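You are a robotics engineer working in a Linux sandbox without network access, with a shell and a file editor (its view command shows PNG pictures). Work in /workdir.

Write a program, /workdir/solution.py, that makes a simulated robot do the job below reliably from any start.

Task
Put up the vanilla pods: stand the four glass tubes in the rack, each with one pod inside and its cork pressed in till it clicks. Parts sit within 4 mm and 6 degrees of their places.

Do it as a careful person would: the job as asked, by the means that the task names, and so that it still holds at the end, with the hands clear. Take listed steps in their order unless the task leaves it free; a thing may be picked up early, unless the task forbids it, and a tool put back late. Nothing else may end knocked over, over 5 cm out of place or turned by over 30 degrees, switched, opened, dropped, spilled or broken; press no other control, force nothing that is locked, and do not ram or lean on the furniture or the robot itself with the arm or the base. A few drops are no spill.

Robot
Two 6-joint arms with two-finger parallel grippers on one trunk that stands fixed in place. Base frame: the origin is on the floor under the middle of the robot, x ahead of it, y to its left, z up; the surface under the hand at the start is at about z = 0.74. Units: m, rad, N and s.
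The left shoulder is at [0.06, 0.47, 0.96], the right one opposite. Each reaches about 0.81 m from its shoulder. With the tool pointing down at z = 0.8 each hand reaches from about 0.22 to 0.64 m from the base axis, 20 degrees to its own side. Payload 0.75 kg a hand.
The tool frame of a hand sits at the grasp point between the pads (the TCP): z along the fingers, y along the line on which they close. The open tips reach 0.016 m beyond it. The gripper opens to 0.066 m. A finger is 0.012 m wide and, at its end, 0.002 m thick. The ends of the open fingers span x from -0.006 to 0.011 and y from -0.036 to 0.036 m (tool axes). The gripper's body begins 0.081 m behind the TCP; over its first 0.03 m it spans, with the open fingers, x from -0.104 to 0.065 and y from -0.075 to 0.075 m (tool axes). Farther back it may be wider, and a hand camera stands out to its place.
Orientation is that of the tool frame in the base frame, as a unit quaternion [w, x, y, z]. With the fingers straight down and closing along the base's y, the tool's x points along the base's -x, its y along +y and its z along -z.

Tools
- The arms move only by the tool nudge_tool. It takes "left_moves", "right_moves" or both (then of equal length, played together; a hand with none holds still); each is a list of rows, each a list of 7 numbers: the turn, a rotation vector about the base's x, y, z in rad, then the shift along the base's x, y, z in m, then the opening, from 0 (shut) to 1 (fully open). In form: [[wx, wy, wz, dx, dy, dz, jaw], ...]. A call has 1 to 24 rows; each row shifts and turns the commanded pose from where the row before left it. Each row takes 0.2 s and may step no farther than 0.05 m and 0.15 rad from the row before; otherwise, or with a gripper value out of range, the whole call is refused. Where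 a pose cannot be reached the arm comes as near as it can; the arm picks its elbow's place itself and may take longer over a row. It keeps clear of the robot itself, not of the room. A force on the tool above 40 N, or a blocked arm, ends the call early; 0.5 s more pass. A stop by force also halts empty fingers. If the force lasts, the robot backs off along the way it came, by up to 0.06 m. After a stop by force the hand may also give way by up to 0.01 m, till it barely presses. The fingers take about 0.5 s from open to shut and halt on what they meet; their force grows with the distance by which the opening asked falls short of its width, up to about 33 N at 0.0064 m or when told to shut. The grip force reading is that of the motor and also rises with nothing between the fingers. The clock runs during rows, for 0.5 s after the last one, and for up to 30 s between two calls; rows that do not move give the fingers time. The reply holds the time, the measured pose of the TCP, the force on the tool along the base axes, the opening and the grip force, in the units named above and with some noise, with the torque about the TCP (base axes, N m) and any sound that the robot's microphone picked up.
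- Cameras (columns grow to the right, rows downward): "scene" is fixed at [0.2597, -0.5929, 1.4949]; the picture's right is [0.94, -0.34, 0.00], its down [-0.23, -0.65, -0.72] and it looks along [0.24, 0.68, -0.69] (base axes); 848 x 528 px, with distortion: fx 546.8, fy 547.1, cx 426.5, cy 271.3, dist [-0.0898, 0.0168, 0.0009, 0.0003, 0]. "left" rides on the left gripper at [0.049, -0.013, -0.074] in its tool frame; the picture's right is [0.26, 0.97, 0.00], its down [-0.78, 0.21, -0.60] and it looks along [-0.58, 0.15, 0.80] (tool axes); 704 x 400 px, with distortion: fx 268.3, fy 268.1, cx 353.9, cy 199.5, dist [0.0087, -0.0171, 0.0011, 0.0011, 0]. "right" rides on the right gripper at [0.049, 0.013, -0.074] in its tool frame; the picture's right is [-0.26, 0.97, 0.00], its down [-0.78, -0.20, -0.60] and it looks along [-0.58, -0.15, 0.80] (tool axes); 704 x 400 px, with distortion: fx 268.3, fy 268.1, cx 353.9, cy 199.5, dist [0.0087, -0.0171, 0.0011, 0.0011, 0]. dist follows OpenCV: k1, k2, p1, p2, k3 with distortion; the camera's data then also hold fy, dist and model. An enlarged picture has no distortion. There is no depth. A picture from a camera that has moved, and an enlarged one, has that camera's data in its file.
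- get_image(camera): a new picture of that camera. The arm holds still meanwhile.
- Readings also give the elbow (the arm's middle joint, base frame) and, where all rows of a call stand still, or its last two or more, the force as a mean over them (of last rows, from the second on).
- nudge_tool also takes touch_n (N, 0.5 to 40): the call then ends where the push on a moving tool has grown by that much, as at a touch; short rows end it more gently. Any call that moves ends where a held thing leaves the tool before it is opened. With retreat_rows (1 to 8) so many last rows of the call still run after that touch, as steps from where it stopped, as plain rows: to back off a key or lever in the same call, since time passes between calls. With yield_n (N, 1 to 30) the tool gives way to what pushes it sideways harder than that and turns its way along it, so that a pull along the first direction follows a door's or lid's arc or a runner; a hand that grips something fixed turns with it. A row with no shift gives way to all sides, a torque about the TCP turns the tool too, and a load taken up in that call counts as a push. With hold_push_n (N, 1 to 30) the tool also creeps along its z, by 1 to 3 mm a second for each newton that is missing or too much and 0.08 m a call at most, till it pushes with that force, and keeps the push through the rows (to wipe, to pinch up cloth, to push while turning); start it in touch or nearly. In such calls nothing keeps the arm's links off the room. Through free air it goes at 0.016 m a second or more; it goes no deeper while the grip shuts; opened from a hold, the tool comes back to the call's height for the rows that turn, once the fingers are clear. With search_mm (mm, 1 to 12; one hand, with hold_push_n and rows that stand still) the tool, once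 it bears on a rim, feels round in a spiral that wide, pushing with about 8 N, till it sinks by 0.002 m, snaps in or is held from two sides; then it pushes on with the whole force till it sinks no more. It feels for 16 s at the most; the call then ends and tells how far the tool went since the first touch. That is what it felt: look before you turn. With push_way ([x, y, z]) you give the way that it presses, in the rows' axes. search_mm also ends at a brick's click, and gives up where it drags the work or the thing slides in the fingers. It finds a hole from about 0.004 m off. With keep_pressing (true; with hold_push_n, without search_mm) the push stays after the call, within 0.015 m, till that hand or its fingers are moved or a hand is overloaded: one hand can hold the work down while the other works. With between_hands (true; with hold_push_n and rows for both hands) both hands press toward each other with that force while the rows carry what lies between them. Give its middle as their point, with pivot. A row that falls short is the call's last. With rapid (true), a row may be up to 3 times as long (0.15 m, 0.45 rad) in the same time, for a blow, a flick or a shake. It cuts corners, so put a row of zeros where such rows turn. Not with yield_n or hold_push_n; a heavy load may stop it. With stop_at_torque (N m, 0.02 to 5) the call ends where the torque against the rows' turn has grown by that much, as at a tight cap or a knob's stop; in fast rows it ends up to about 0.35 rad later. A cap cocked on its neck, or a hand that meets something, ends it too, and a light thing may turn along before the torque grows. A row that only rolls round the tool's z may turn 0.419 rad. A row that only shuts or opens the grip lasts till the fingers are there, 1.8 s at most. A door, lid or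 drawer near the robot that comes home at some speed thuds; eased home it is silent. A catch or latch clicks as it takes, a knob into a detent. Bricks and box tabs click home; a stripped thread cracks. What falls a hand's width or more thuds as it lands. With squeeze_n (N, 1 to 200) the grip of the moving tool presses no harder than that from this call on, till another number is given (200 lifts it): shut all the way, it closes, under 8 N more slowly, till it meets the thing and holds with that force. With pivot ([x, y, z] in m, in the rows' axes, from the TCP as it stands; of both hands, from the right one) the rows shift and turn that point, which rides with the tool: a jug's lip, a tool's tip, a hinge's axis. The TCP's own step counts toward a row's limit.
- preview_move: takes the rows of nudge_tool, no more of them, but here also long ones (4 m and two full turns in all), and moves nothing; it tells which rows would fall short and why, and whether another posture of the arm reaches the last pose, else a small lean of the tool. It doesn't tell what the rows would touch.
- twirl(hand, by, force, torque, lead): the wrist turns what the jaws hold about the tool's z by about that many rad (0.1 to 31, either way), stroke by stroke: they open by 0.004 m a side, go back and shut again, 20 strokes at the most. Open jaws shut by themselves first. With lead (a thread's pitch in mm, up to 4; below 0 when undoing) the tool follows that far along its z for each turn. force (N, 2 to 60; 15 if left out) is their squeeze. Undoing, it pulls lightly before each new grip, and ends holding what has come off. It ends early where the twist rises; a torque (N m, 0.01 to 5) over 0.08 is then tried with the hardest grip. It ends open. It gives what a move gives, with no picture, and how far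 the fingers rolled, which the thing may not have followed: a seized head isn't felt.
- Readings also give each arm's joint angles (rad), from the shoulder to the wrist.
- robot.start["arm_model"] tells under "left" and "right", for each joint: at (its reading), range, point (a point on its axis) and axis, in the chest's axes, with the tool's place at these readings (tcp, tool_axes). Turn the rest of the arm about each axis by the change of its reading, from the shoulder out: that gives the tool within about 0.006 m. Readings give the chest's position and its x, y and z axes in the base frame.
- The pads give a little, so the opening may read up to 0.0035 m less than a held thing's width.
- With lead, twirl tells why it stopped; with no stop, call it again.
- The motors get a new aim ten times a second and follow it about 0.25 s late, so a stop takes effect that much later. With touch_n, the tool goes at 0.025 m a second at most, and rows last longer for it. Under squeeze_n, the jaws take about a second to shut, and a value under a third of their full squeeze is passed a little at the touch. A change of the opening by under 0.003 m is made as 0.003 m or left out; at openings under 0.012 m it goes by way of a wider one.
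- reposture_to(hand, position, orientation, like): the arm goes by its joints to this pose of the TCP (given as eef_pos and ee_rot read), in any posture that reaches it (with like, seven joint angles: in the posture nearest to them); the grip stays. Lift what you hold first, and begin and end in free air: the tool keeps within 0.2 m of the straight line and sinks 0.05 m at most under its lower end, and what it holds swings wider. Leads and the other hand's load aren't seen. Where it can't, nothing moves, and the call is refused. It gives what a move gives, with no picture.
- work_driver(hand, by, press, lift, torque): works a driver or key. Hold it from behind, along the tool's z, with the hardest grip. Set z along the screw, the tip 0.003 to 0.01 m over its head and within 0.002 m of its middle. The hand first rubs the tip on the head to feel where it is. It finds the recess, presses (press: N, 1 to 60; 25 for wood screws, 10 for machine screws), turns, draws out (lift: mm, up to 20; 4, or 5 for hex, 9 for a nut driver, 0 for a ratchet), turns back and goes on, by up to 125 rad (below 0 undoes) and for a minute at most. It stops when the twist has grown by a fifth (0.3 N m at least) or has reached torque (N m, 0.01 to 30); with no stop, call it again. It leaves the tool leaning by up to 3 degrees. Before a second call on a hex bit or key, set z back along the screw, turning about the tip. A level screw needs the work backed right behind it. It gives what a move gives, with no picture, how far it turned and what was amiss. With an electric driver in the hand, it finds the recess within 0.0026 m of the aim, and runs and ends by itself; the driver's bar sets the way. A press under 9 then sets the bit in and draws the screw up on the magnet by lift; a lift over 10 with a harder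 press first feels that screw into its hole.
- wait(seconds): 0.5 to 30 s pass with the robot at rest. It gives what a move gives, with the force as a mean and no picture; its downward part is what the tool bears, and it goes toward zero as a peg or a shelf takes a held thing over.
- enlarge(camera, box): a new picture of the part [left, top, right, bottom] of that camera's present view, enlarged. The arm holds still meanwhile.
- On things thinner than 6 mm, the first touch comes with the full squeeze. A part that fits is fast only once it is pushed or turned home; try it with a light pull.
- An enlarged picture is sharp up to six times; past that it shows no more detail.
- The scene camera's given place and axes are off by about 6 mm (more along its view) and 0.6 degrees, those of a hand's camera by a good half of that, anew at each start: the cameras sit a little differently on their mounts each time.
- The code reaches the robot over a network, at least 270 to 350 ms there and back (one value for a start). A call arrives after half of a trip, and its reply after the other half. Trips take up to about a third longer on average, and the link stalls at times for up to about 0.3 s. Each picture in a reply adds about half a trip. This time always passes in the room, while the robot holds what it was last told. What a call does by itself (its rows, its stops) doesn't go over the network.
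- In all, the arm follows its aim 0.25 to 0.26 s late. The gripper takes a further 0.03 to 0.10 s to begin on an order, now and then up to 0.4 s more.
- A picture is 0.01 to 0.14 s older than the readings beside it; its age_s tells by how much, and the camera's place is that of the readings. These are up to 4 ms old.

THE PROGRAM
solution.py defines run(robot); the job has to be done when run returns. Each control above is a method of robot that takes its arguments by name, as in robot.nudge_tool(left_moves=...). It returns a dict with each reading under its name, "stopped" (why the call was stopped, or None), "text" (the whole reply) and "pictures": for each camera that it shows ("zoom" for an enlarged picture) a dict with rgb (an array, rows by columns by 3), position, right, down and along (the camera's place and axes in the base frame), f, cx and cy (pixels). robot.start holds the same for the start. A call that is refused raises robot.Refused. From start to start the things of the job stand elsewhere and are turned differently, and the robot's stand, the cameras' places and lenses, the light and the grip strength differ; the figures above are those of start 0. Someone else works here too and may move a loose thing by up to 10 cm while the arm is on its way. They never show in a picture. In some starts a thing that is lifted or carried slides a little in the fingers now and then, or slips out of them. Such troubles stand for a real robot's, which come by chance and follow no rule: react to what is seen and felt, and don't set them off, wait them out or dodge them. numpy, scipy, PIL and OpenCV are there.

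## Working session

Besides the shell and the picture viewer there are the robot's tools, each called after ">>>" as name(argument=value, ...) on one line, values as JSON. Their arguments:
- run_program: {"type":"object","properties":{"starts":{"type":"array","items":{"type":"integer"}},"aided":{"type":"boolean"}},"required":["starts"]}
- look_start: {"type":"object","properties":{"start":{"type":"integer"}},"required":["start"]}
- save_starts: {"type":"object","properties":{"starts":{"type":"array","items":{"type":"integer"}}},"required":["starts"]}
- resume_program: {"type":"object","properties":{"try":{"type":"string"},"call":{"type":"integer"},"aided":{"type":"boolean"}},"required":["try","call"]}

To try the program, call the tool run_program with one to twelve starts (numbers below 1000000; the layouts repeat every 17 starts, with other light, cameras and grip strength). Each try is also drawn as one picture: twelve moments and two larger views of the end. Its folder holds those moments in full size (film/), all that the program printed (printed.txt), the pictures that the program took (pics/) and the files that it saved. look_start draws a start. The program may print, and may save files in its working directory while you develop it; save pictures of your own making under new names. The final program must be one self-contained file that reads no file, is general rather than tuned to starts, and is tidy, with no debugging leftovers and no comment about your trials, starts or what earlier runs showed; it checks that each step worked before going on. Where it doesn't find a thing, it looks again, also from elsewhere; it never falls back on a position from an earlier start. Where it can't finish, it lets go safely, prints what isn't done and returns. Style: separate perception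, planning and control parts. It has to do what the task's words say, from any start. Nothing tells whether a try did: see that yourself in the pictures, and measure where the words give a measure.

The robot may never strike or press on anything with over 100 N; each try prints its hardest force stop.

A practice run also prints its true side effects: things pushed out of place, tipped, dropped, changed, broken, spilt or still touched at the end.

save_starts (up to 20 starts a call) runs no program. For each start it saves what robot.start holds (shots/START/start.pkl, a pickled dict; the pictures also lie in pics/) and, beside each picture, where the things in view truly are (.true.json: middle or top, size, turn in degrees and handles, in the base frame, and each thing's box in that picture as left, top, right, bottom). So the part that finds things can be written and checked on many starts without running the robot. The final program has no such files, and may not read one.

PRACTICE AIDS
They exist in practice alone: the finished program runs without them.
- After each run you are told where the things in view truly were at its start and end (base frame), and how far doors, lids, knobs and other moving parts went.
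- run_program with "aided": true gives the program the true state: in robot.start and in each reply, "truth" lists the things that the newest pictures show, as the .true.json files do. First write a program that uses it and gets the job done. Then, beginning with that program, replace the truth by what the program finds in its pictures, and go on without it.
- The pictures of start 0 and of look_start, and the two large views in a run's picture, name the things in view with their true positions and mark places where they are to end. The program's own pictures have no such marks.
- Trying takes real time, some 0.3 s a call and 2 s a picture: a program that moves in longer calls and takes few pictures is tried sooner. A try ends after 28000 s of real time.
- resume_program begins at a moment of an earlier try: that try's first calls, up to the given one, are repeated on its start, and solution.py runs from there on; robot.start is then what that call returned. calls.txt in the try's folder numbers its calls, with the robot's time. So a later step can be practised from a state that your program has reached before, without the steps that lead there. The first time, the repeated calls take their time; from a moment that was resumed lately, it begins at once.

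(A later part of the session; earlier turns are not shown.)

```bash
cd /workdir; cat src/d_control.py; cat dev/spy.py; cat dev/rec.py; cat dev/build.sh; cat dev/brief.sh
```

```text
# =============================================================================
# Control: moving the arms, gripping, taking pictures
# =============================================================================

class Setback(Exception):
    """A step could not be done or did not work; the job looks again and tries anew."""


class NoPath(Setback):
    """No free way was found; nothing has moved."""


class Hand:
    """Drives one arm, whose soft joints sag and stick within a band of friction round their command."""

    SAG = np.array([0, -21, -7, 2, 0, 0]) * 1e-3
    FRICTION = np.array([2.5, 10.5, 4.5, 2.5, 2.5, 2]) * 1e-3
    SCATTER = np.array([1, 2, 1.5, 1.5, 1.5, 1.5]) * 1e-3
    STIFFNESS = np.array([64, 200, 235, 75, 80, 60])

    def __init__(self, rig, name):
        self.rig, self.name, self.arm = rig, name, Arm(name)
        self.arm.mount = inverse(self.arm.nominal(self.q)) @ reported_pose(rig.readings["pictures"][name])
        self.sag = self.SAG.copy()
        self.command = None  # joint command; None while it is not known
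        self.jaw = 1.0
        self.held = None

    @property
    def q(self):
        return np.delete(np.array(self.rig.readings[self.name + "_joint angles"], float), 2)

    @property
    def pose(self):
        return self.arm.tool(self.q)

    @property
    def opening(self):
        return self.rig.readings[self.name + "_gripper_width"]

    def anchor(self):
        """Command the present posture absolutely, so that the command is known."""
        command = np.clip(self.q, JOINT_LOW - 0.05, JOINT_HIGH + 0.05) + self.sag
        pose = self.arm.nominal(command)
        self.rig.call("reposture_to", hand=self.name, position=pose[:3, 3].tolist(),
                      orientation=np.roll(Rotation.from_matrix(pose[:3, :3]).as_quat(), 1).tolist(),
                      like=np.insert(command, 2, 0.0).tolist())
        self.command = command

    def send(self, commands, **options):
        """Play joint commands as rows of the tool."""
        if self.command is None:
            self.anchor()
        commands = np.vstack([joint_line(self.command, commands[0], 0.05), commands[1:]])
        poses = self.arm.nominal(commands)
        rows = np.column_stack([turn_between(poses[:-1], poses[1:]), np.diff(poses[:, :3, 3], axis=0),
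                                np.full(len(commands) - 1, self.jaw)])
        self.command = None
        for chunk in np.array_split(rows, (len(rows) + 23) // 24):
            reply = self.rig.call("nudge_tool", **{self.name + "_moves": chunk.tolist()}, **options)
            if reply["stopped"] or "out of reach" in reply["text"]:
                raise Setback(f"the {self.name} arm stopped: {reply['stopped'] or 'out of reach'}")
        self.command = commands[-1]

    def follow(self, postures, step=0.028, strain=None):
        """Go through the postures by about `step` metres a row.

        `strain` is added to the commands to bear a load. Without it the way is free and the sag is learned.
        """
        corners = np.vstack([self.q, postures])
        line = np.vstack([corners[:1]] + [joint_line(a, b, 0.005)[1:] for a, b in zip(corners, corners[1:])])
        poses = self.arm.nominal(line)
        effort = np.maximum(np.linalg.norm(np.diff(poses[:, :3, 3], axis=0), axis=1) / step,
                            np.linalg.norm(turn_between(poses[:-1], poses[1:]), axis=1) / min(0.095, 6 * step))
        effort = np.r_[0, np.cumsum(effort + 1e-9)]
        marks = np.linspace(0, effort[-1], int(effort[-1]) + 2)[1:]
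        offset = self.sag if strain is None else self.sag + strain
        commands, reached, way = [], self.q, np.zeros(6)
        for target in np.column_stack([np.interp(marks, effort, joint) for joint in line.T]):
            moving = np.abs(target - reached) > 0.0005
            way = np.where(moving, np.sign(target - reached), way)
            reached = np.where(moving, target, reached)
            commands.append(reached + offset + way * self.FRICTION)
        self.send(np.array(commands + commands[-1:] * 2 + [reached + offset]))
        if strain is None:
            self.sag = np.clip(self.sag + 0.5 * (reached - self.q), self.SAG - 0.02, self.SAG + 0.02)

    def slide(self, pose, step=0.012, strain=None):
        """Take the tool straight to a pose."""
        line = tool_line(self.arm, self.pose, pose)
        if joint_margin(line[1:]).min() < -0.04 or np.abs(np.diff(line, axis=0)).max() > 0.3:
            raise Setback(f"the {self.name} arm has no straight way")
        self.follow(line[1:], step, strain)

    def settle(self, pose, point=np.zeros(3), tolerance=0.001):
        """Trim the tool's pose, above all at a point of the tool frame, by as few joints as will do."""
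        for _ in range(8):
            slopes = self.arm.slopes(self.q, point) * [[1], [1], [0.6], [0.04], [0.04], [0.04]]
            error = np.r_[(carry(pose, point[None]) - carry(self.pose, point[None]))[0] * [1, 1, 0.6],
                          0.04 * turn_between(self.pose, pose)]
            if np.linalg.norm(error) < tolerance:
                return
            trims = []
            for used in itertools.product((0, 1), repeat=6):
                moved = slopes * used
                trim = np.linalg.solve(moved.T @ moved + 1e-4 * np.eye(6), moved.T @ error)
                trims.append((((error - moved @ trim) ** 2).sum() + ((moved * self.SCATTER) ** 2).sum(), trim))
            trim = min(trims, key=lambda entry: entry[0])[1]
            if not trim.any():
                return
            self.follow([self.q + trim])

    def haul(self, poses):
        """Take the tool through poses against a level drag that is learned on the way."""
        pull = np.zeros(3)
        for pose in poses:
            behind = (pose - self.pose)[:3, 3] * [1, 1, 0]
            strain = self.strain_for(np.linalg.norm(pull) * unit(behind), np.zeros(3))
            self.follow([self.arm.solve(pose)], 0.008, strain)
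            pull = min(8.0, max(0.0, np.linalg.norm(pull) + 150 * (pose - self.pose)[:3, 3] @ unit(behind))) * unit(behind)

    def strain_for(self, force, point):
        """Joint deflections with which a point of the tool frame pushes with the force."""
        return force @ self.arm.slopes(self.q, point)[:3] / self.STIFFNESS

    def relax(self):
        """Stop pushing on anything."""
        self.send((self.q + self.sag)[None])

    def grip(self, opening, squeeze=None):
        """Set the opening in metres, and wait for the fingers."""
        self.jaw = float(np.clip(opening / FULL_OPENING, 0, 1))
        if self.command is None:
            self.anchor()
        self.send(np.tile(self.command, (4 if squeeze else 2, 1)), **({"squeeze_n": squeeze} if squeeze else {}))

    @contextlib.contextmanager
    def way_back(self, pose, opening=None):
        """After a setback in a tight place, stop pushing, open if told, and go straight back to the pose."""
        try:
            yield
        except Setback:
            self.relax()
            if opening is not None:
                self.grip(opening)
            self.slide(pose, strain=0)
            raise


class Rig:
    """The robot with its two hands and three cameras."""

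    def __init__(self, robot):
        self.robot, self.readings = robot, dict(robot.start)
        self.lenses = dict(robot.start["pictures"])
        self.scene = Camera()
        self.snaps = 0  # how many the microphone has heard
        self.hands = {name: Hand(self, name) for name in SIDES}

    def call(self, tool, **arguments):
        try:
            reply = getattr(self.robot, tool)(**arguments)
        except self.robot.Refused as refusal:
            raise Setback(f"{tool} was refused: {refusal}") from refusal
        self.readings.update(reply)
        self.snaps += any(line.startswith("heard") and ("snap" in line or "click" in line)
                          for line in reply["text"].splitlines())
        return reply

    def other(self, hand):
        return next(each for each in self.hands.values() if each is not hand)

    def solids_of(self, hand):
        return arm_solids(hand.arm, hand.q, hand.opening)

    def travel(self, hand, goal, solids):
        """Move a hand through free air to a posture."""
        if np.abs(goal - hand.q).max() < 0.02:
            return
        opening = hand.opening if hand.held else max(hand.opening, hand.jaw * FULL_OPENING)
        path = plan_path(hand.arm, hand.q, goal, opening, solids + self.solids_of(self.other(hand)), hand.held)
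        if path is None:
            raise NoPath(f"the {hand.name} arm has no free path")
        hand.follow(path)

    def camera_pose(self, name):
        if name == "scene":
            return self.scene.corrected(reported_pose(self.lenses[name]), None)
        return self.hands[name].pose @ self.hands[name].arm.camera_in_tool()

    def look(self, name, points=None):
        """A view from a camera, enlarged so that it just holds the points; None if they are out of sight."""
        lens = self.lenses[name]
        size = np.array(lens["rgb"].shape[1::-1])
        low, high = np.zeros(2), size
        if points is not None:
            local = carry(inverse(self.camera_pose(name)), points)
            flat = np.clip(local[:, :2] / np.maximum(local[:, 2:], 0.02), -1.4, 1.4)
            flat *= 1 + lens["dist"][0] * (flat ** 2).sum(1, keepdims=True)
            pixels = np.clip(flat * lens["f"] + [lens["cx"], lens["cy"]], 0, size)
            if np.ptp(pixels, axis=0).min() < 3:
                return None
            span = size * np.clip((np.ptp(pixels, axis=0) / size).max(), 1 / 6, 1)
            low = np.clip((pixels.min(0) + pixels.max(0) - span) / 2, 0, size - span)
            high = low + span
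        reply = self.call("enlarge", camera=name, box=np.r_[low, high].round().astype(int).tolist())
        blockers = [(hand.arm, hand.q, hand.opening) for hand in self.hands.values()]
        if name == "scene":
            return View(reply["pictures"]["zoom"], self.scene, None, blockers)
        return View(reply["pictures"]["zoom"], self.hands[name].arm, self.hands[name].q, blockers)

    def look_with(self, names, points):
        return [view for view in (self.look(name, points) for name in names) if view is not None]


# ---- dev: notes on every perception call and job step
import copy
KN={'glass tube':'tube','whole vanilla pod':'pod','cork':'cork'}
G=np.eye(4); SPY=open('spy.txt','w')
def say(*a): print(len(REC.log)-1,*a,file=SPY,flush=True)
def mm(v): return '['+' '.join('%.1f'%x for x in np.asarray(v)*1e3)+']'
_look=Rig.look
def look(self,name,points=None):
    v=_look(self,name,points)
    if v is not None: v.truth=self.readings.get('truth'); v.call=len(REC.log)-1; v.name=name
    return v
Rig.look=look
def t_all(views):
    out=[]
    for v in views[::-1]:
        for t in v.truth or []:
            if not any(o['name']==t['name'] and np.linalg.norm(np.subtract(o['centre'],t['centre']))<.004 for o in out): out.append(t)
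    return out
def t_near(views,name,pos):
    T=[(carry(G,np.array([t['centre']]))[0],t) for t in t_all(views) if KN.get(t['name'],t['name'])==name]
    return min(T,key=lambda e:np.linalg.norm(e[0]-pos)) if T else (None,None)
def err(views,kind,pose):
    c,t=t_near(views,kind,pose[:3,3]); tilt='%.0f'%np.degrees(np.arccos(np.clip(pose[2,2],-1,1)))
    return 'at'+mm(pose[:3,3])+' tilt '+tilt if c is None else 'err'+mm(pose[:3,3]-c)+' tilt %s/%s'%(tilt,t['tilt'])
def plain(a):
    if isinstance(a,View): return ('view',a.call,a.pose.copy())
    if isinstance(a,Part): return ('part',a.kind,a.pose.copy(),a.score)
    if isinstance(a,World): return ('world',copy.deepcopy(a.fixtures),[plain(p) for p in a.loose],copy.deepcopy(a.filled),copy.deepcopy(a.misses))
    if isinstance(a,Hand): return a.name
    if isinstance(a,(list,tuple)): return [plain(b) for b in a]
    if callable(a): return None
    return copy.deepcopy(a)
def spied(name,tell):
    f=globals()[name]
    def g(*a,**k):
        before=plain(a); r=f(*a,**k); REC.note('see',name,before,plain(r),plain(a)); tell(r,before,*a); return r
    globals()[name]=g
def t_cal(r,b,views,fixtures):
    global G
    T={t['name']:t for t in t_all(views)}; names={'rack':'tube rack','tube board':'tube board','pod board':'pod board'}
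    if all(n in T for n in names.values()):
        A=np.array([T[names[n]]['centre'][:2] for n in fixtures]); B=np.array([fixtures[n][:2] for n in fixtures]); a=A-A.mean(0); b=B-B.mean(0)
        yaw=np.arctan2((a[:,0]*b[:,1]-a[:,1]*b[:,0]).sum(),(a*b).sum()); G=flat_pose(*B.mean(0),yaw)@flat_pose(*-A.mean(0),0)
    REC.note('G',G); say('  calibrate',r,mm(G[:2,3]))
spied('calibrate',t_cal)
def t_world(r,b,w,views,held):
    c,t=t_near(views,'tube rack',np.zeros(3)); rk=w.fixtures['rack']
    say('  world rack',rk.round(3),'' if c is None else mm(rk[:2]-c[:2]),'|'.join(''.join(s[0] if s!='click' else '!' for s in STAGES if s in f) for f in w.filled))
    for k in KINDS:
        if any(p.kind==k for p in w.loose): say('   ',k,'; '.join('%.2f %s'%(p.score,err(views,k,p.pose)) for p in w.loose if p.kind==k))
spied('update_world',t_world)
def t_cont(r,b,views,w,h):
    if not(r or w.filled[h]): return
    vs=views_of(views,w.seat('tube',h)); t,c=(fit_seated(vs,k,w.seat(k,h)) for k in('tube','cork'))
    say('    hole',h,'tube %.2f cork %.2f'%(t.score,c.score),'shadow',['%s %.2f'%(v.name[0],s) for v in vs for s in [pod_shadow(v,t.pose)] if s is not None])
spied('find_contents',t_cont)
spied('follow_fixture',lambda r,b,v,n,p: r is p or say('  moved',n,(r-p).round(3)))
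spied('refit_rack',lambda r,b,v,p: say('  rack',None if r is None else mm(r-p)))
spied('refit_loose',lambda r,b,v,p,f: say('  near',p.kind,None if r is None else '%.2f moved %.1f %s'%(r.score,1e3*end_distance(p,r.pose),err(v,p.kind,r.pose))))
def t_reg(r,b,v,at):
    c=at[:3,3] if at.ndim==2 else np.r_[at[:2],RACK_TOP]; w=c-v.pose[:3,3]
    say('   reg',v.name,r,mm(carry(v.pose@inverse(b[0][2]),c[None])[0]-c),'head %.0f'%np.degrees(np.arctan2(w[1],w[0])))
spied('register_on_rack',t_reg); spied('register_on_tube',t_reg)
def t_held(r,b,views,held,tool):
    if r is None: return say('  held None')
    W=tool@r.pose; rel=''
    if held.kind!='tube':
        c,t=t_near(views,'tube',W[:3,3])
        if c is not None: s=min((JOB.world.seat('tube',h) for h in range(4)),key=lambda s:distance(s,W))[:3,3]; rel='tube off '+mm(s-c)
    say('  held %s %.2f foot moved'%(held.kind,r.score),mm(carry(tool,(foot(r)-foot(held))[None])[0]-tool[:3,3]),err(views,held.kind,W),rel)
spied('refit_held',t_held)
def stepped(name,f):
    def g(self,*a,**k):
        global JOB
        JOB=self; args=[x.name if isinstance(x,Hand) else x for x in a if isinstance(x,(Hand,int,str))]
        REC.note('job',name,args,time.process_time())
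        if name in('choose','draw_rack','survey','lay_down','put_in','press'): REC.note('state',name,plain(self.world),[plain(h.held) for h in self.hands],[h.q for h in self.hands])
        if name not in('lower','let_go','choose'): say(name,*args,'t=%.0f cpu=%.0f'%(self.rig.readings['t'],time.process_time()))
        try: r=f(self,*a,**k)
        except Setback as s:
            if not hasattr(s,'told'): s.told=say('SETBACK in',name,s)
            REC.save(); raise
        if name=='calibrate': REC.note('cal',{h.name:h.arm.errors.copy() for h in self.hands},self.rig.scene.errors.copy(),copy.deepcopy(self.world.fixtures),{h.name:h.arm.mount for h in self.hands},[x.cast for x in [self.rig.scene]+[h.arm for h in self.hands]])
        if name=='lower': say('  lower',r,mm((a[0].pose-a[1])[:3,3]))
        if name=='choose': say('  chose',r[0].name,mm(r[1].pose[:3,3]),r[3].__name__,'lean %.0f angle %.0f'%tuple(np.degrees(np.arccos([-r[2][2,2],-r[2][:3,2]@r[1].pose[:3,2]]))))
        if name=='fetch': say('  width',*['%.1f'%(1e3*h.opening) for h in self.hands if h.held])
        if name in('survey','put_in'): REC.save()
        return r
    return g
for _n in ('calibrate','survey','search','draw_rack','choose','fetch','lay_down','lower','press','put_in','wind_up'): setattr(Job,_n,stepped(_n,getattr(Job,_n)))
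_settle=Hand.settle
def settle(self,pose,point=np.zeros(3),tolerance=.001):
    n=len(REC.log); e0=(carry(self.pose,point[None])-carry(pose,point[None]))[0]; _settle(self,pose,point,tolerance)
    REC.note('settle',len(REC.log)-n,tolerance,e0,(carry(self.pose,point[None])-carry(pose,point[None]))[0],turn_between(pose,self.pose))
Hand.settle=settle
_call=Rig.call
def call(self,tool,**k):
    r=_call(self,tool,**k)
    for l in r['text'].splitlines():
        if l.startswith(('heard','stopped')): say('   ',l[:100],np.round(r.get('left_ft_force',0)),np.round(r.get('right_ft_force',0)))
    return r
Rig.call=call


# ---- dev harness
import pickle,time,traceback
class Recorder:
    def __init__(s,robot): s._r=robot; s.start=robot.start; s.Refused=robot.Refused; s.log=[('start',{},s.strip(robot.start))]; s.notes=[]
    def strip(s,r):
        r=dict(r)
        if 'pictures' in r: r['pictures']={k:{**{a:b for a,b in p.items() if a!='rgb'},'shape':p['rgb'].shape} for k,p in r['pictures'].items()}
        return r
    def __getattr__(s,name):
        def f(**kw):
            try: r=getattr(s._r,name)(**kw)
            except s.Refused as e: s.log.append((name,kw,str(e))); raise
            s.log.append((name,kw,s.strip(r))); return r
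        return f
    def note(s,*a): s.notes.append((len(s.log)-1,)+a)
    def save(s): pickle.dump((s.log,s.notes),open('log.pkl','wb'))
_run=run
def run(robot):
    global REC
    REC=Recorder(robot)
    try: _run(REC)
    except Exception: traceback.print_exc()
    REC.save()
#!/bin/bash
cd /workdir/src; cat a_model.py b_see.py b_parts.py c_plan.py d_control.py $(ls e_job.py 2>/dev/null) > ../solution.py
for f in "$@"; do cat ../dev/$f.py >> ../solution.py; done
python -c "import ast;ast.parse(open('../solution.py').read())"; wc -l ../solution.py
#!/bin/bash
# brief.sh RUN [from] [to]
awk -v a=${2:-0} -v b=${3:-99999} '$1>=a && $1<=b' /workdir/runs/$1/spy.txt | grep -v -E '^[0-9]+ +(hole|tube 0|pod 0|rack|heard: thud|width)' | sed -e 's/ cpu=[0-9]*//' -e 's/  */ /g' | cut -c1-170
```

```bash
cd /workdir; cat src/b_see.py; cat dev/sim.py; cat dev/show.py
```

```text
# =============================================================================
# Perception: views, calibration, finding and fitting things
# =============================================================================

TABLE_TONE = np.array([4.9, -0.4, 0.05])


class Camera:
    """A fixed camera, with the same interface for calibration as an arm."""

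    ERROR_SPREAD = [0.006, 0.006, 0.01] + [0.01] * 3

    def __init__(self):
        self.errors = np.zeros(6)
        self.cast = np.zeros(3)

    def corrected(self, reported, q):
        return reported @ twist(self.errors)


def reported_pose(picture):
    pose = shift(picture["position"])
    axes = np.array([picture["right"], picture["down"], picture["along"]], float).T
    pose[:3, :3] = Rotation.from_matrix(axes).as_matrix()
    return pose


class View:
    """A picture without distortion, its carrier (an arm or the fixed camera) and what hides things."""

    def __init__(self, picture, carrier, q=None, blockers=()):
        self.rgb = np.ascontiguousarray(picture["rgb"])
        self.focal, self.middle = picture["f"], np.array([picture["cx"], picture["cy"]])
        self.reported, self.carrier, self.q = reported_pose(picture), carrier, q
        self.size = np.array(self.rgb.shape[1::-1])
        self.blockers = blockers
        self.maps = {}
        self.refresh()

    def refresh(self):
        """Take over the carrier's calibration and draw how far off the robot is in each pixel."""
        self.pose = self.carrier.corrected(self.reported, self.q)
        self.hidden_beyond = np.full(self.rgb.shape[:2], 9.0, np.float32)
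        drawn = [self.project(piece) for arm, q, opening in self.blockers for piece in arm.pieces(q, opening)]
        for pixels, depth in sorted(drawn, key=lambda entry: -entry[1].mean()):
            ahead = depth > 0.012
            if ahead.sum() > 2:
                hull = cv2.convexHull(np.clip(pixels[ahead], -9999, 9999).astype(np.int32))
                cv2.fillConvexPoly(self.hidden_beyond, hull, float(depth[ahead].mean()))
                cv2.polylines(self.hidden_beyond, [hull], True, float(depth[ahead].mean()), 7)

    def hide_behind(self, solid):
        """Note that a block hides what lies behind it."""
        pose, half, _ = solid
        camera = pose @ self.pose
        columns, rows = np.meshgrid(*[(np.arange(size) - middle) / self.focal for size, middle in zip(self.size, self.middle)])
        rays = np.dstack([columns, rows, np.ones_like(rows)]) @ camera[:3, :3].T + 1e-9
        a, b = (-half - camera[:3, 3]) / rays, (half - camera[:3, 3]) / rays
        enters, leaves = np.minimum(a, b).max(-1), np.maximum(a, b).min(-1)
        np.minimum(self.hidden_beyond, np.where((0 < enters) & (enters < leaves), enters + 0.006, 9.0), out=self.hidden_beyond)

    def tones(self):
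        """Log brightness, red against green and yellow against blue, without the camera's colour cast."""
        mixing = np.array([[0.33, 0.33, 0.33], [2, -2, 0], [0.8, 0.8, -1.6]])
        return cv2.transform(np.log(self.rgb.astype(np.float32) + 12), np.column_stack([mixing, -self.carrier.cast]))

    def project(self, points, pose=None):
        """Pixels and depths of world points."""
        pose = self.pose if pose is None else pose
        local = (points - pose[:3, 3]) @ pose[:3, :3]
        depth = local[..., 2]
        return local[..., :2] * (self.focal / np.maximum(depth, 0.005))[..., None] + self.middle, depth

    def lookup(self, image, pixels):
        flat = pixels.reshape(-1, 2).astype(np.float32)
        flat = np.resize(flat, (len(flat) // 1024 + 1, 1024, 2))
        values = cv2.remap(image, flat, None, cv2.INTER_LINEAR, borderMode=cv2.BORDER_REPLICATE)
        return values.reshape((-1,) + image.shape[2:])[:pixels.size // 2].reshape(pixels.shape[:-1] + image.shape[2:])

    def shows(self, pixels, depth):
        inside = ((pixels > 2) & (pixels < self.size - 3)).all(-1) & (depth > 0.02)
        return inside & (depth < self.lookup(self.hidden_beyond, pixels))


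def rectangle_edges(half, z, count):
    """Points along a rectangle and the outward direction at each."""
    along = np.linspace(-0.9, 0.9, count)
    points, outward = [], []
    for axis, sign in itertools.product((0, 1), (-1, 1)):
        side = np.zeros((count, 3))
        side[:, axis], side[:, 1 - axis], side[:, 2] = sign * half[axis], along * half[1 - axis], z
        points.append(side)
        outward.append(np.tile(sign * np.eye(3)[axis], (count, 1)))
    return np.vstack(points), np.vstack(outward)


def circle(count):
    angles = np.arange(count) * 2 * np.pi / count
    return np.stack([np.cos(angles), np.sin(angles), 0 * angles], -1)


def fixture_edges(name):
    """Points on a fixture's upper edges, their outward directions, and which lie round holes."""
    if name != "rack":
        points, outward = rectangle_edges(BOARD_HALF[name], BOARD_TOP, 14)
        return points, outward, np.zeros(len(points), bool)
    points, outward = rectangle_edges(RACK_BLOCK_HALF, RACK_TOP, 8)
    rims = [HOLE_RADIUS * circle(12) + [x, 0, RACK_TOP] for x in HOLES]
    return (np.vstack([points] + rims), np.vstack([outward] + [circle(12)] * len(HOLES)),
            np.arange(len(points) + 12 * len(HOLES)) >= len(points))


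def warmth(view):
    """Red against green: wood stands out from the table whatever the light."""
    rgb = cv2.GaussianBlur(view.rgb.astype(np.float32), (0, 0), 0.7)
    return (rgb[..., 0] - rgb[..., 1]) / (rgb[..., 0] + rgb[..., 1] + 20)


def fixture_map(view):
    """Two channels that are high on wood and in holes, scaled so that a clear edge is a step of one."""
    if "fixture" not in view.maps:
        grey = cv2.GaussianBlur(view.rgb.astype(np.float32).mean(2), (0, 0), 0.7)
        view.maps["fixture"] = np.dstack([warmth(view) / 0.11, -np.log(grey + 25) / 0.8])
    return view.maps["fixture"]


def edge_contrast(view, inner, outer, rim, pose=None):
    """Step between points inside and outside of fixture edges, and whether the view shows them."""
    (near, depth), (far, _) = view.project(inner, pose), view.project(outer, pose)
    steps = view.lookup(fixture_map(view), near) - view.lookup(fixture_map(view), far)
    shown = view.shows(far, depth)
    return np.clip(np.where(rim, steps[..., 1], steps[..., 0]), -0.5, 1) * shown, shown


def fixture_score(views, name, places, spread):
    """How well a fixture fits the views at each place (x, y, yaw), from 0 to 1."""
    points, outward, rim = (column[::2] for column in fixture_edges(name))
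    ledge = RACK_FOOT_HALF[1] - RACK_BLOCK_HALF[1] if name == "rack" else 0.0
    foot = points * [1, 1, 0] + TABLE * UP + (spread + ledge) * outward
    scores = []
    for chunk in np.array_split(places, len(places) // 4000 + 1):
        poses = flat_pose(*chunk.T)
        inner, outer, below = (carry(poses, each) for each in (points - spread * outward, points + spread * outward, foot))
        total, count = 0, 0
        for view in views:
            facing = (((view.pose[:3, 3] - inner) * (outer - inner)).sum(-1) > 0) & ~rim
            steps, shown = edge_contrast(view, inner, np.where(facing[..., None], below, outer), rim)
            total, count = total + steps, count + shown
        scores.append(total / np.maximum(count, 1) @ ((1 + rim) / (1 + rim).sum()))
    return np.concatenate(scores)


def climb(score, start, spread, rounds=6, count=120):
    """Maximise a function of parameter rows by sampling round the best ones so far."""
    random = np.random.default_rng(1)
    best, cover = np.array(start, float), np.diag(np.square(spread))
    for _ in range(rounds):
        trials = np.vstack([best, random.multivariate_normal(best, cover, count)])
        values = score(trials)
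        elite = trials[np.argsort(-values)[:count // 10]]
        cover = 0.8 * (elite - best).T @ (elite - best) / len(elite) + 0.1 * cover
        best = elite[0]
    return best, values.max()


FIXTURE_RANGE = {  # x, y, yaw
    "tube board": ((0.44, 0.70), (0.18, 0.58), (-0.45, 0.45)),
    "pod board": ((0.44, 0.70), (-0.38, 0.02), (-0.45, 0.45)),
    "rack": ((0.27, 0.73), (-0.22, 0.36), (-np.pi / 2, np.pi / 2))}


def find_fixture(views, name, spans):
    """Place (x, y, yaw) of a board or of the rack within the spans, or None."""
    steps = np.array([0.012, 0.012, 0.12])
    places = np.column_stack(grid(*[np.arange(*span, step) for span, step in zip(spans, steps)]))
    seeds = places[np.argsort(-fixture_score(views, name, places, 0.009))[:4]]
    place, score = max((climb(lambda rows: fixture_score(views, name, rows, 0.004), seed, steps / 2)
                        for seed in seeds), key=lambda found: found[1])
    return place if score > 0.4 else None


def follow_fixture(views, name, place):
    """Place of a fixture that may have been moved; the known one holds unless another fits clearly better."""
    reach = np.array([0.13, 0.13, FIXTURE_RANGE[name][2][1]])
    found = find_fixture(views, name, np.column_stack([place - reach, place + reach]))
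    if found is None:
        return place
    found[2] = place[2] + (found[2] - place[2] + np.pi / 2) % np.pi - np.pi / 2
    known, new = fixture_score(views, name, np.array([place, found]), 0.004)
    return found if new > known + 0.08 else place


def refit_rack(views, place):
    """Exact place of the rack, which is within millimetres of the given one; or None."""
    fixtures = {"rack": place.copy()}
    for reach, softness in ((0.02, 2.0), (0.012, 1.0), (0.008, 0.7)):
        adjust(views, [match_edges(view, fixtures, reach) for view in views], fixtures, [], softness)
    return fixtures["rack"] if fixture_score(views, "rack", fixtures["rack"][None], 0.004)[0] > 0.3 else None


def rack_outline(place, top=RACK_TOP):
    return carry(flat_pose(*place), box_points([-0.13, 0.13], [-0.06, 0.06], [TABLE, top]))


def placed_edges(fixtures):
    """Edge points, outward directions and rim flags of all fixtures, in the world."""
    columns = []
    for name, place in fixtures.items():
        points, outward, rim = fixture_edges(name)
        pose = flat_pose(*place)
        columns.append((carry(pose, points), outward @ pose[:3, :3].T, rim))
    return [np.concatenate(column) for column in zip(*columns)]


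def aim_roughly(view, fixtures):
    """Match the fixtures' edges by turning the camera only. Returns edge indices, pixels and normals."""
    points, outward, rim = placed_edges(fixtures)
    spread = np.minimum(0.022 * np.linalg.norm(points - view.pose[:3, 3], axis=1), 0.009)[:, None] * outward
    probes = [carry(inverse(view.pose), points + sign * spread) for sign in (-1, 1)]

    def score(turns):
        spins = twist(np.column_stack([0 * turns, turns]))
        inner, outer = (carry(inverse(spins), each) for each in probes)
        return edge_contrast(view, inner, outer, rim, np.eye(4))[0].sum(-1)

    span = np.radians(np.arange(-9, 9.1, 1.2))
    turns = np.column_stack(grid(span, span, span[1::3]))
    best, _ = climb(score, turns[score(turns).argmax()], np.radians([0.7, 0.7, 1.5]), 3)
    return match_edges(view, fixtures, 0.02, view.pose @ twist(np.r_[0, 0, 0, best]))


def match_edges(view, fixtures, reach, pose=None):
    """Find the fixtures' edges within the angle `reach` of where they should be."""
    pose = view.pose if pose is None else pose
    points, outward, rim = placed_edges(fixtures)
    pixels, depth = view.project(points, pose)
    along = unit(view.project(points + 1e-4 * np.cross(outward, UP), pose)[0] - pixels)
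    normals = along[:, ::-1] * [1, -1]
    normals *= np.sign(((view.project(points + 1e-4 * outward, pose)[0] - pixels) * normals).sum(1))[:, None]
    width = max(1.0, view.focal * 0.0008 / np.linalg.norm(points.mean(0) - pose[:3, 3]))
    span = max(2.0, reach * view.focal * min(1.0, 0.35 / np.linalg.norm(points.mean(0) - pose[:3, 3])))
    offsets = np.arange(-int(4 * span / width) - 4, int(4 * span / width) + 5) * width / 4
    probes = pixels[:, None] + normals[:, None] * offsets[:, None]
    values = view.lookup(fixture_map(view), probes)
    colours = view.lookup(view.rgb.astype(np.float32), probes)
    profile = np.where(rim[:, None], -colours.mean(-1), colours[..., 0] - colours[..., 1])
    fall = cv2.blur(profile[:, :-8] - profile[:, 8:], (3, 1))
    peak = fall.argmax(1)
    rows = np.arange(len(points))
    step = (values[rows, peak] - values[rows, peak + 8])[rows, rim.astype(int)]
    found = probes[rows, peak + 4]
    faces_away = ((pose[:3, 3] - points) * outward).sum(1) < 0
    good = (view.shows(found, depth) & (rim | faces_away) & (step > 0.35)
            & (peak > 0) & (peak < fall.shape[1] - 1))
    return np.flatnonzero(good), found[good], normals[good]


def adjust(views, matches, fixtures, carriers, softness):
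    """Bundle adjustment of the fixtures' places and the carriers' errors; returns the median miss in pixels."""
    blocks = [carrier.errors for carrier in carriers] + list(fixtures.values())
    priors = np.concatenate([carrier.ERROR_SPREAD for carrier in carriers] + [[0.02, 0.02, 0.1]] * len(fixtures))
    slots = [(values, k) for values in blocks for k in range(len(values))]
    errors = sum(len(carrier.errors) for carrier in carriers)

    def misses(view, match, points):
        indices, pixels, normals = match
        seen = view.project(points[indices], view.carrier.corrected(view.reported, view.q))[0]
        return ((seen - pixels) * normals).sum(1) / max(1.0, view.focal / 1000)

    for _ in range(2):
        points = placed_edges(fixtures)[0]
        now = [misses(view, match, points) for view, match in zip(views, matches)]
        slopes = np.zeros((sum(map(len, now)), len(slots)))
        for column, (values, k) in enumerate(slots):
            values[k] += 1e-5
            moved = points if column < errors else placed_edges(fixtures)[0]
            slopes[:, column] = 1e5 * np.concatenate([
                misses(view, match, moved) - before if column >= errors or values is view.carrier.errors
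                else 0 * before for view, match, before in zip(views, matches, now)])
            values[k] -= 1e-5
        miss = np.concatenate(now)
        weighted = slopes.T / (1 + (miss / softness) ** 2) / max(1.0, softness ** 2)
        pull = np.array([values[k] for values, k in slots]) * (np.arange(len(slots)) < errors) / priors ** 2
        change = np.linalg.solve(weighted @ slopes + np.diag(priors ** -2.0), -weighted @ miss - pull)
        for (values, k), amount in zip(slots, change):
            values[k] += amount
    return float(np.median(np.abs(miss))) if len(miss) else np.inf


def register_on_rack(view, place):
    """Correct a view's pose so that it shows the rack right at its place. Returns whether that worked."""
    fixtures, start, error = {"rack": place}, view.pose, np.zeros(6)
    points, stiffness = placed_edges(fixtures)[0], np.repeat([0.003, 0.004], 3) ** -2.0
    for reach, softness in ((0.03, 3.0), (0.015, 1.5), (0.008, 1.0), (0.006, 0.7)):
        indices, pixels, normals = match_edges(view, fixtures, reach)
        miss, *moved = (((view.project(points[indices], start @ twist(error + step))[0] - pixels) * normals).sum(1)
                        / max(1.0, view.focal / 1000) for step in 1e-5 * np.eye(7, 6, -1))
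        slopes = 1e5 * (np.array(moved) - miss)
        weighted = slopes / (1 + (miss / softness) ** 2) / max(1.0, softness ** 2)
        error -= np.linalg.solve(weighted @ slopes.T + np.diag(stiffness), weighted @ miss + stiffness * error)
        view.pose = start @ twist(error)
    agreeing = normals[np.abs(miss) < 1]
    return np.linalg.eigvalsh(agreeing.T @ agreeing)[0] > 2.5


def balance_colours(views, fixtures):
    """Set each camera's colour cast so that the bare table has its usual tone."""
    points = WORK_AREA[gap(WORK_AREA, world_solids(World(fixtures))[1:]) > 0.04]
    samples = {}
    for view in views:
        pixels, depth = view.project(points)
        samples.setdefault(view.carrier, []).extend(view.lookup(view.tones(), pixels)[view.shows(pixels, depth)])
    for carrier, tones in samples.items():
        carrier.cast += (np.median(tones, 0) - TABLE_TONE) * [0, 1, 1]


def calibrate(views, fixtures):
    """Estimate the errors of the arms and cameras. Returns whether all of them fit their views well."""
    carriers = list(dict.fromkeys(view.carrier for view in views))
    matches = [aim_roughly(view, fixtures) if view.q is not None else match_edges(view, fixtures, 0.03)
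               for view in views]
    for softness in (20, 8, 3):
        adjust(views, matches, fixtures, carriers, softness)
    for reach, softness in ((0.03, 2.5), (0.02, 1.5), (0.012, 1.0), (0.008, 0.7)):
        for view in views:
            view.refresh()
        if reach == 0.02:
            for name, place in fixtures.items():
                place[:] = climb(lambda rows: fixture_score(views, name, rows, 0.005), place, [0.01, 0.01, 0.02], 4)[0]
        matches = [match_edges(view, fixtures, reach) for view in views]
        miss = adjust(views, matches, fixtures, carriers, softness)
    for view in views:
        view.refresh()
    good = [view.carrier for view, match in zip(views, matches) if len(match[0]) > 15]
    return miss < 0.5 and all(good.count(carrier) >= 6 for carrier in carriers if isinstance(carrier, Arm))
import sys,time,os
sys.path.insert(0,'/workdir/dev')
import truth as TR, pickle
for f in ('a_model','b_see','b_parts','c_plan','d_control','e_job'):
    if os.path.exists(f'/workdir/src/{f}.py'): exec(compile(open(f'/workdir/src/{f}.py').read(),f,'exec'))
np.set_printoptions(precision=4,suppress=True,linewidth=170)
KN={'glass tube':'tube','whole vanilla pod':'pod','cork':'cork'}
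def tparts(T):
    out=[]
    for t in T:
        if t['name'] in KN and not any(np.linalg.norm(p.pose[:3,3]-t['centre'])<.003 and p.kind==KN[t['name']] for p in out): out.append(Part(KN[t['name']],axis_pose(t['centre'],TR.axis(t))))
    return out
def tworld(st):
    B=TR.boards(st); w=World({'tube board':B['tube'],'pod board':B['pod'],'rack':B['rack']}); w.loose=tparts(TR.things(st)); return w
def desc(T): 
    z=T[:3,2]; return 'lean %3.0f head %4.0f xup %4.1f ytilt %3.0f'%(np.degrees(np.arccos(-z[2])),np.degrees(np.arctan2(z[1],z[0])),T[2,0],np.degrees(np.arcsin(T[2,1])))
def mkarm(n):
    a=Arm(n); a.mount=twist(np.array({'left':[48.5,-12.9,-74.1,-544,-419,1264],'right':[48.7,13,-74,-448,-583,1759.5]}[n])/1e3); return a
def load(run):
    d=f'/workdir/runs/{run}'; log,notes=pickle.load(open(d+'/log.pkl','rb')); return log,notes
def picture(run,log,i,name='zoom'):
    import glob
    fs=sorted(glob.glob(f'/workdir/runs/{run}/pics/*_zoom.png')); k=sum(1 for l in log[:i] if l[0]=='enlarge' and not isinstance(l[2],str))
    p=dict(log[i][2]['pictures'][name]); p['rgb']=cv2.imread(fs[k] if name=='zoom' else f'/workdir/runs/{run}/pics/000_{name}.png')[...,::-1]; return p
def j6(r,h): return np.delete(np.array(r[h+'_joint angles']),2)
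def getview(run,log,i,arms,scene):
    r=reading(log,i); c=log[i][1]['camera']; bl=[(arms[h],j6(r,h),r[h+'_gripper_width']) for h in SIDES]
    v=View(picture(run,log,i),scene if c=='scene' else arms[c],None if c=='scene' else j6(r,c),bl); v.name=c; v.call=i; v.truth=log[i][2].get('truth'); return v
def sheet(ims,cols,w,name='a'):
    h=int(w*.6); ims=[cv2.resize(np.ascontiguousarray(i[...,::-1]),(w,h),interpolation=cv2.INTER_AREA) for i in ims]; ims+=[ims[0]*0]*(-len(ims)%cols)
    cv2.imwrite(f'/workdir/tmp/{name}.png',np.vstack([np.hstack(ims[i:i+cols]) for i in range(0,len(ims),cols)]))

def reading(log,i):
    while isinstance(log[i][2],str) or 'left_joint angles' not in log[i][2]: i-=1
    return log[i][2]
def commands(log):
    C={}; out=[]
    for name,kw,r in log:
        if name=='reposture_to' and not isinstance(r,str):
            T=shift(kw['position']); T[:3,:3]=TR.quatR(np.array(kw['orientation'])); C[kw['hand']]=T
        if name=='nudge_tool' and not isinstance(r,str):
            for h in SIDES:
                for row in kw.get(h+'_moves',[]):
                    T=C[h].copy(); T[:3,:3]=Rotation.from_rotvec(row[:3]).as_matrix()@T[:3,:3]; T[:3,3]+=row[3:6]; C[h]=T
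        out.append({h:Arm(h).solve(T) for h,T in C.items()})
    return out
def calibrated(run,cal=None):
    log,notes=load(run); arms={n:mkarm(n) for n in SIDES}; sc=Camera()
    ae,sc.errors,F=pickle.load(open(f'/workdir/tmp/cal_{cal or run}.pkl','rb'))
    for n in arms: arms[n].errors=ae[n]
    st=int(run.split('start')[1]); w=tworld(st)
    A=np.array([w.fixtures[n][:2] for n in F]); B=np.array([F[n][:2] for n in F]); a=A-A.mean(0); b=B-B.mean(0)
    yaw=np.arctan2((a[:,0]*b[:,1]-a[:,1]*b[:,0]).sum(),(a*b).sum()); G=flat_pose(*B.mean(0),yaw)@flat_pose(*-A.mean(0),0)
    for p in w.loose: p.pose=G@p.pose
    w.fixtures=F; w.G=G
    return log,arms,sc,w
def crop(v,c,half,n=140,img=None):
    uv,d=v.project(np.array([c])); k=half*v.focal/d[0]/(n/2); M=np.array([[k,0,uv[0,0]-k*n/2],[0,k,uv[0,1]-k*n/2]])
    return cv2.warpAffine(v.rgb if img is None else img,M,(n,n),flags=cv2.INTER_CUBIC|cv2.WARP_INVERSE_MAP),M
def tiles(ims,cols,name='a'):
    ims=list(ims)+[ims[0]*0]*(-len(ims)%cols); cv2.imwrite(f'/workdir/tmp/{name}.png',np.vstack([np.hstack(ims[i:i+cols]) for i in range(0,len(ims),cols)])[...,::-1])
from sim import *
def cal(run):
    log,notes=load(run); c=[n for n in notes if n[1]=='cal'][-1]; arms={n:Arm(n) for n in SIDES}; sc=Camera(); sc.errors=c[3]
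    for n in arms: arms[n].errors=c[2][n]; arms[n].mount=c[5][n]
    for x,k in zip([sc,*arms.values()],c[6] if len(c)>6 else pickle.load(open(f'/workdir/tmp/cast_{run}.pkl','rb'))): x.cast=k
    return log,notes,arms,sc
def draw(v,kind,T,half=None,n=260,O=None,c=None):
    o=outline(kind); im,M=crop(v,T[:3,3] if c is None else c,half or LENGTH[kind]/2+.015,n); px,d,s=o.project(v,T[None]); px=(px[0]-M[:,2])/M[0,0]; k=3*len(o.strokes); s=np.c_[np.repeat(s[:,:k//3],3,1),s[:,k//3:]]>.05
    for j,(p,q) in enumerate(zip(px,s[0])):
        if q and np.abs(p).max()<5000: cv2.circle(im,tuple(np.rint(p*8).astype(int)),7,(255,0,0) if j<k else (0,0,255),-1,cv2.LINE_AA,3)
    return im
if __name__=='__main__':
    run=sys.argv[1]; log,notes,arms,sc=cal(run); C=commands(log); a,b=int(sys.argv[2]),int(sys.argv[3])
    for i in range(a,min(b,len(log))):
        name,kw,r=log[i]
        if name=='nudge_tool' and not isinstance(r,str):
            h='left' if 'left_moves' in kw else 'right'; q=j6(r,h); T=arms[h].tool(q)
            extra=[l for l in r['text'].split('\n') if not l.startswith(('t:','left','right','chest'))]
            print(i,'%.0f'%r['t'],h[0],len(kw[h+'_moves']),(T[:3,3]*1e3).round(1),'lag',((C[i][h]-q)*1e3).round().astype(int),'F',np.round(r[h+'_ft_force']).astype(int),'w%.1f'%(r[h+'_gripper_width']*1e3),' '.join(extra)[:90])
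        else: print(i,name,kw.get('camera',''))
        for n in notes:
            if n[0]==i and n[1]=='job': print('   >',n[2],n[3])
            if n[0]==i and n[1]=='settle': print('   settle',n[2],(n[4]*1e3).round(1),(n[5]*1e3).round(1),np.degrees(n[6]).round(1))
def unplain(a,run,log,arms,sc):
    if isinstance(a,tuple) and a[0]=='view':
        v=getview(run,log,a[1],arms,sc)
        if len(a)>2: v.pose=a[2].copy()
        return v
    if isinstance(a,tuple) and a[0]=='part': return Part(a[1],a[2].copy(),a[3])
    if isinstance(a,tuple) and a[0]=='world': return World({k:v.copy() for k,v in a[1].items()},[Part(p[1],p[2].copy(),p[3]) for p in a[2]],[set(s) for s in a[3]],list(a[4]) if isinstance(a[4],list) else [])
    if isinstance(a,list): return [unplain(b,run,log,arms,sc) for b in a]
    return a
def cases(run,name,kind=None,calls=None):
    log,notes,arms,sc=cal(run); G=[n[2] for n in notes if n[1]=='G']
    for n in notes:
        if n[1]=='see' and n[2]==name and (calls is None or n[0] in calls) and (kind is None or kind in [x[1] if isinstance(x,tuple) else x for x in n[3] if isinstance(x,(tuple,str))]):
            yield n[0],unplain(n[3],run,log,arms,sc),unplain(n[4],run,log,arms,sc)
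RUNS=('016_start0','016_start3','016_start11','016_start12')
```

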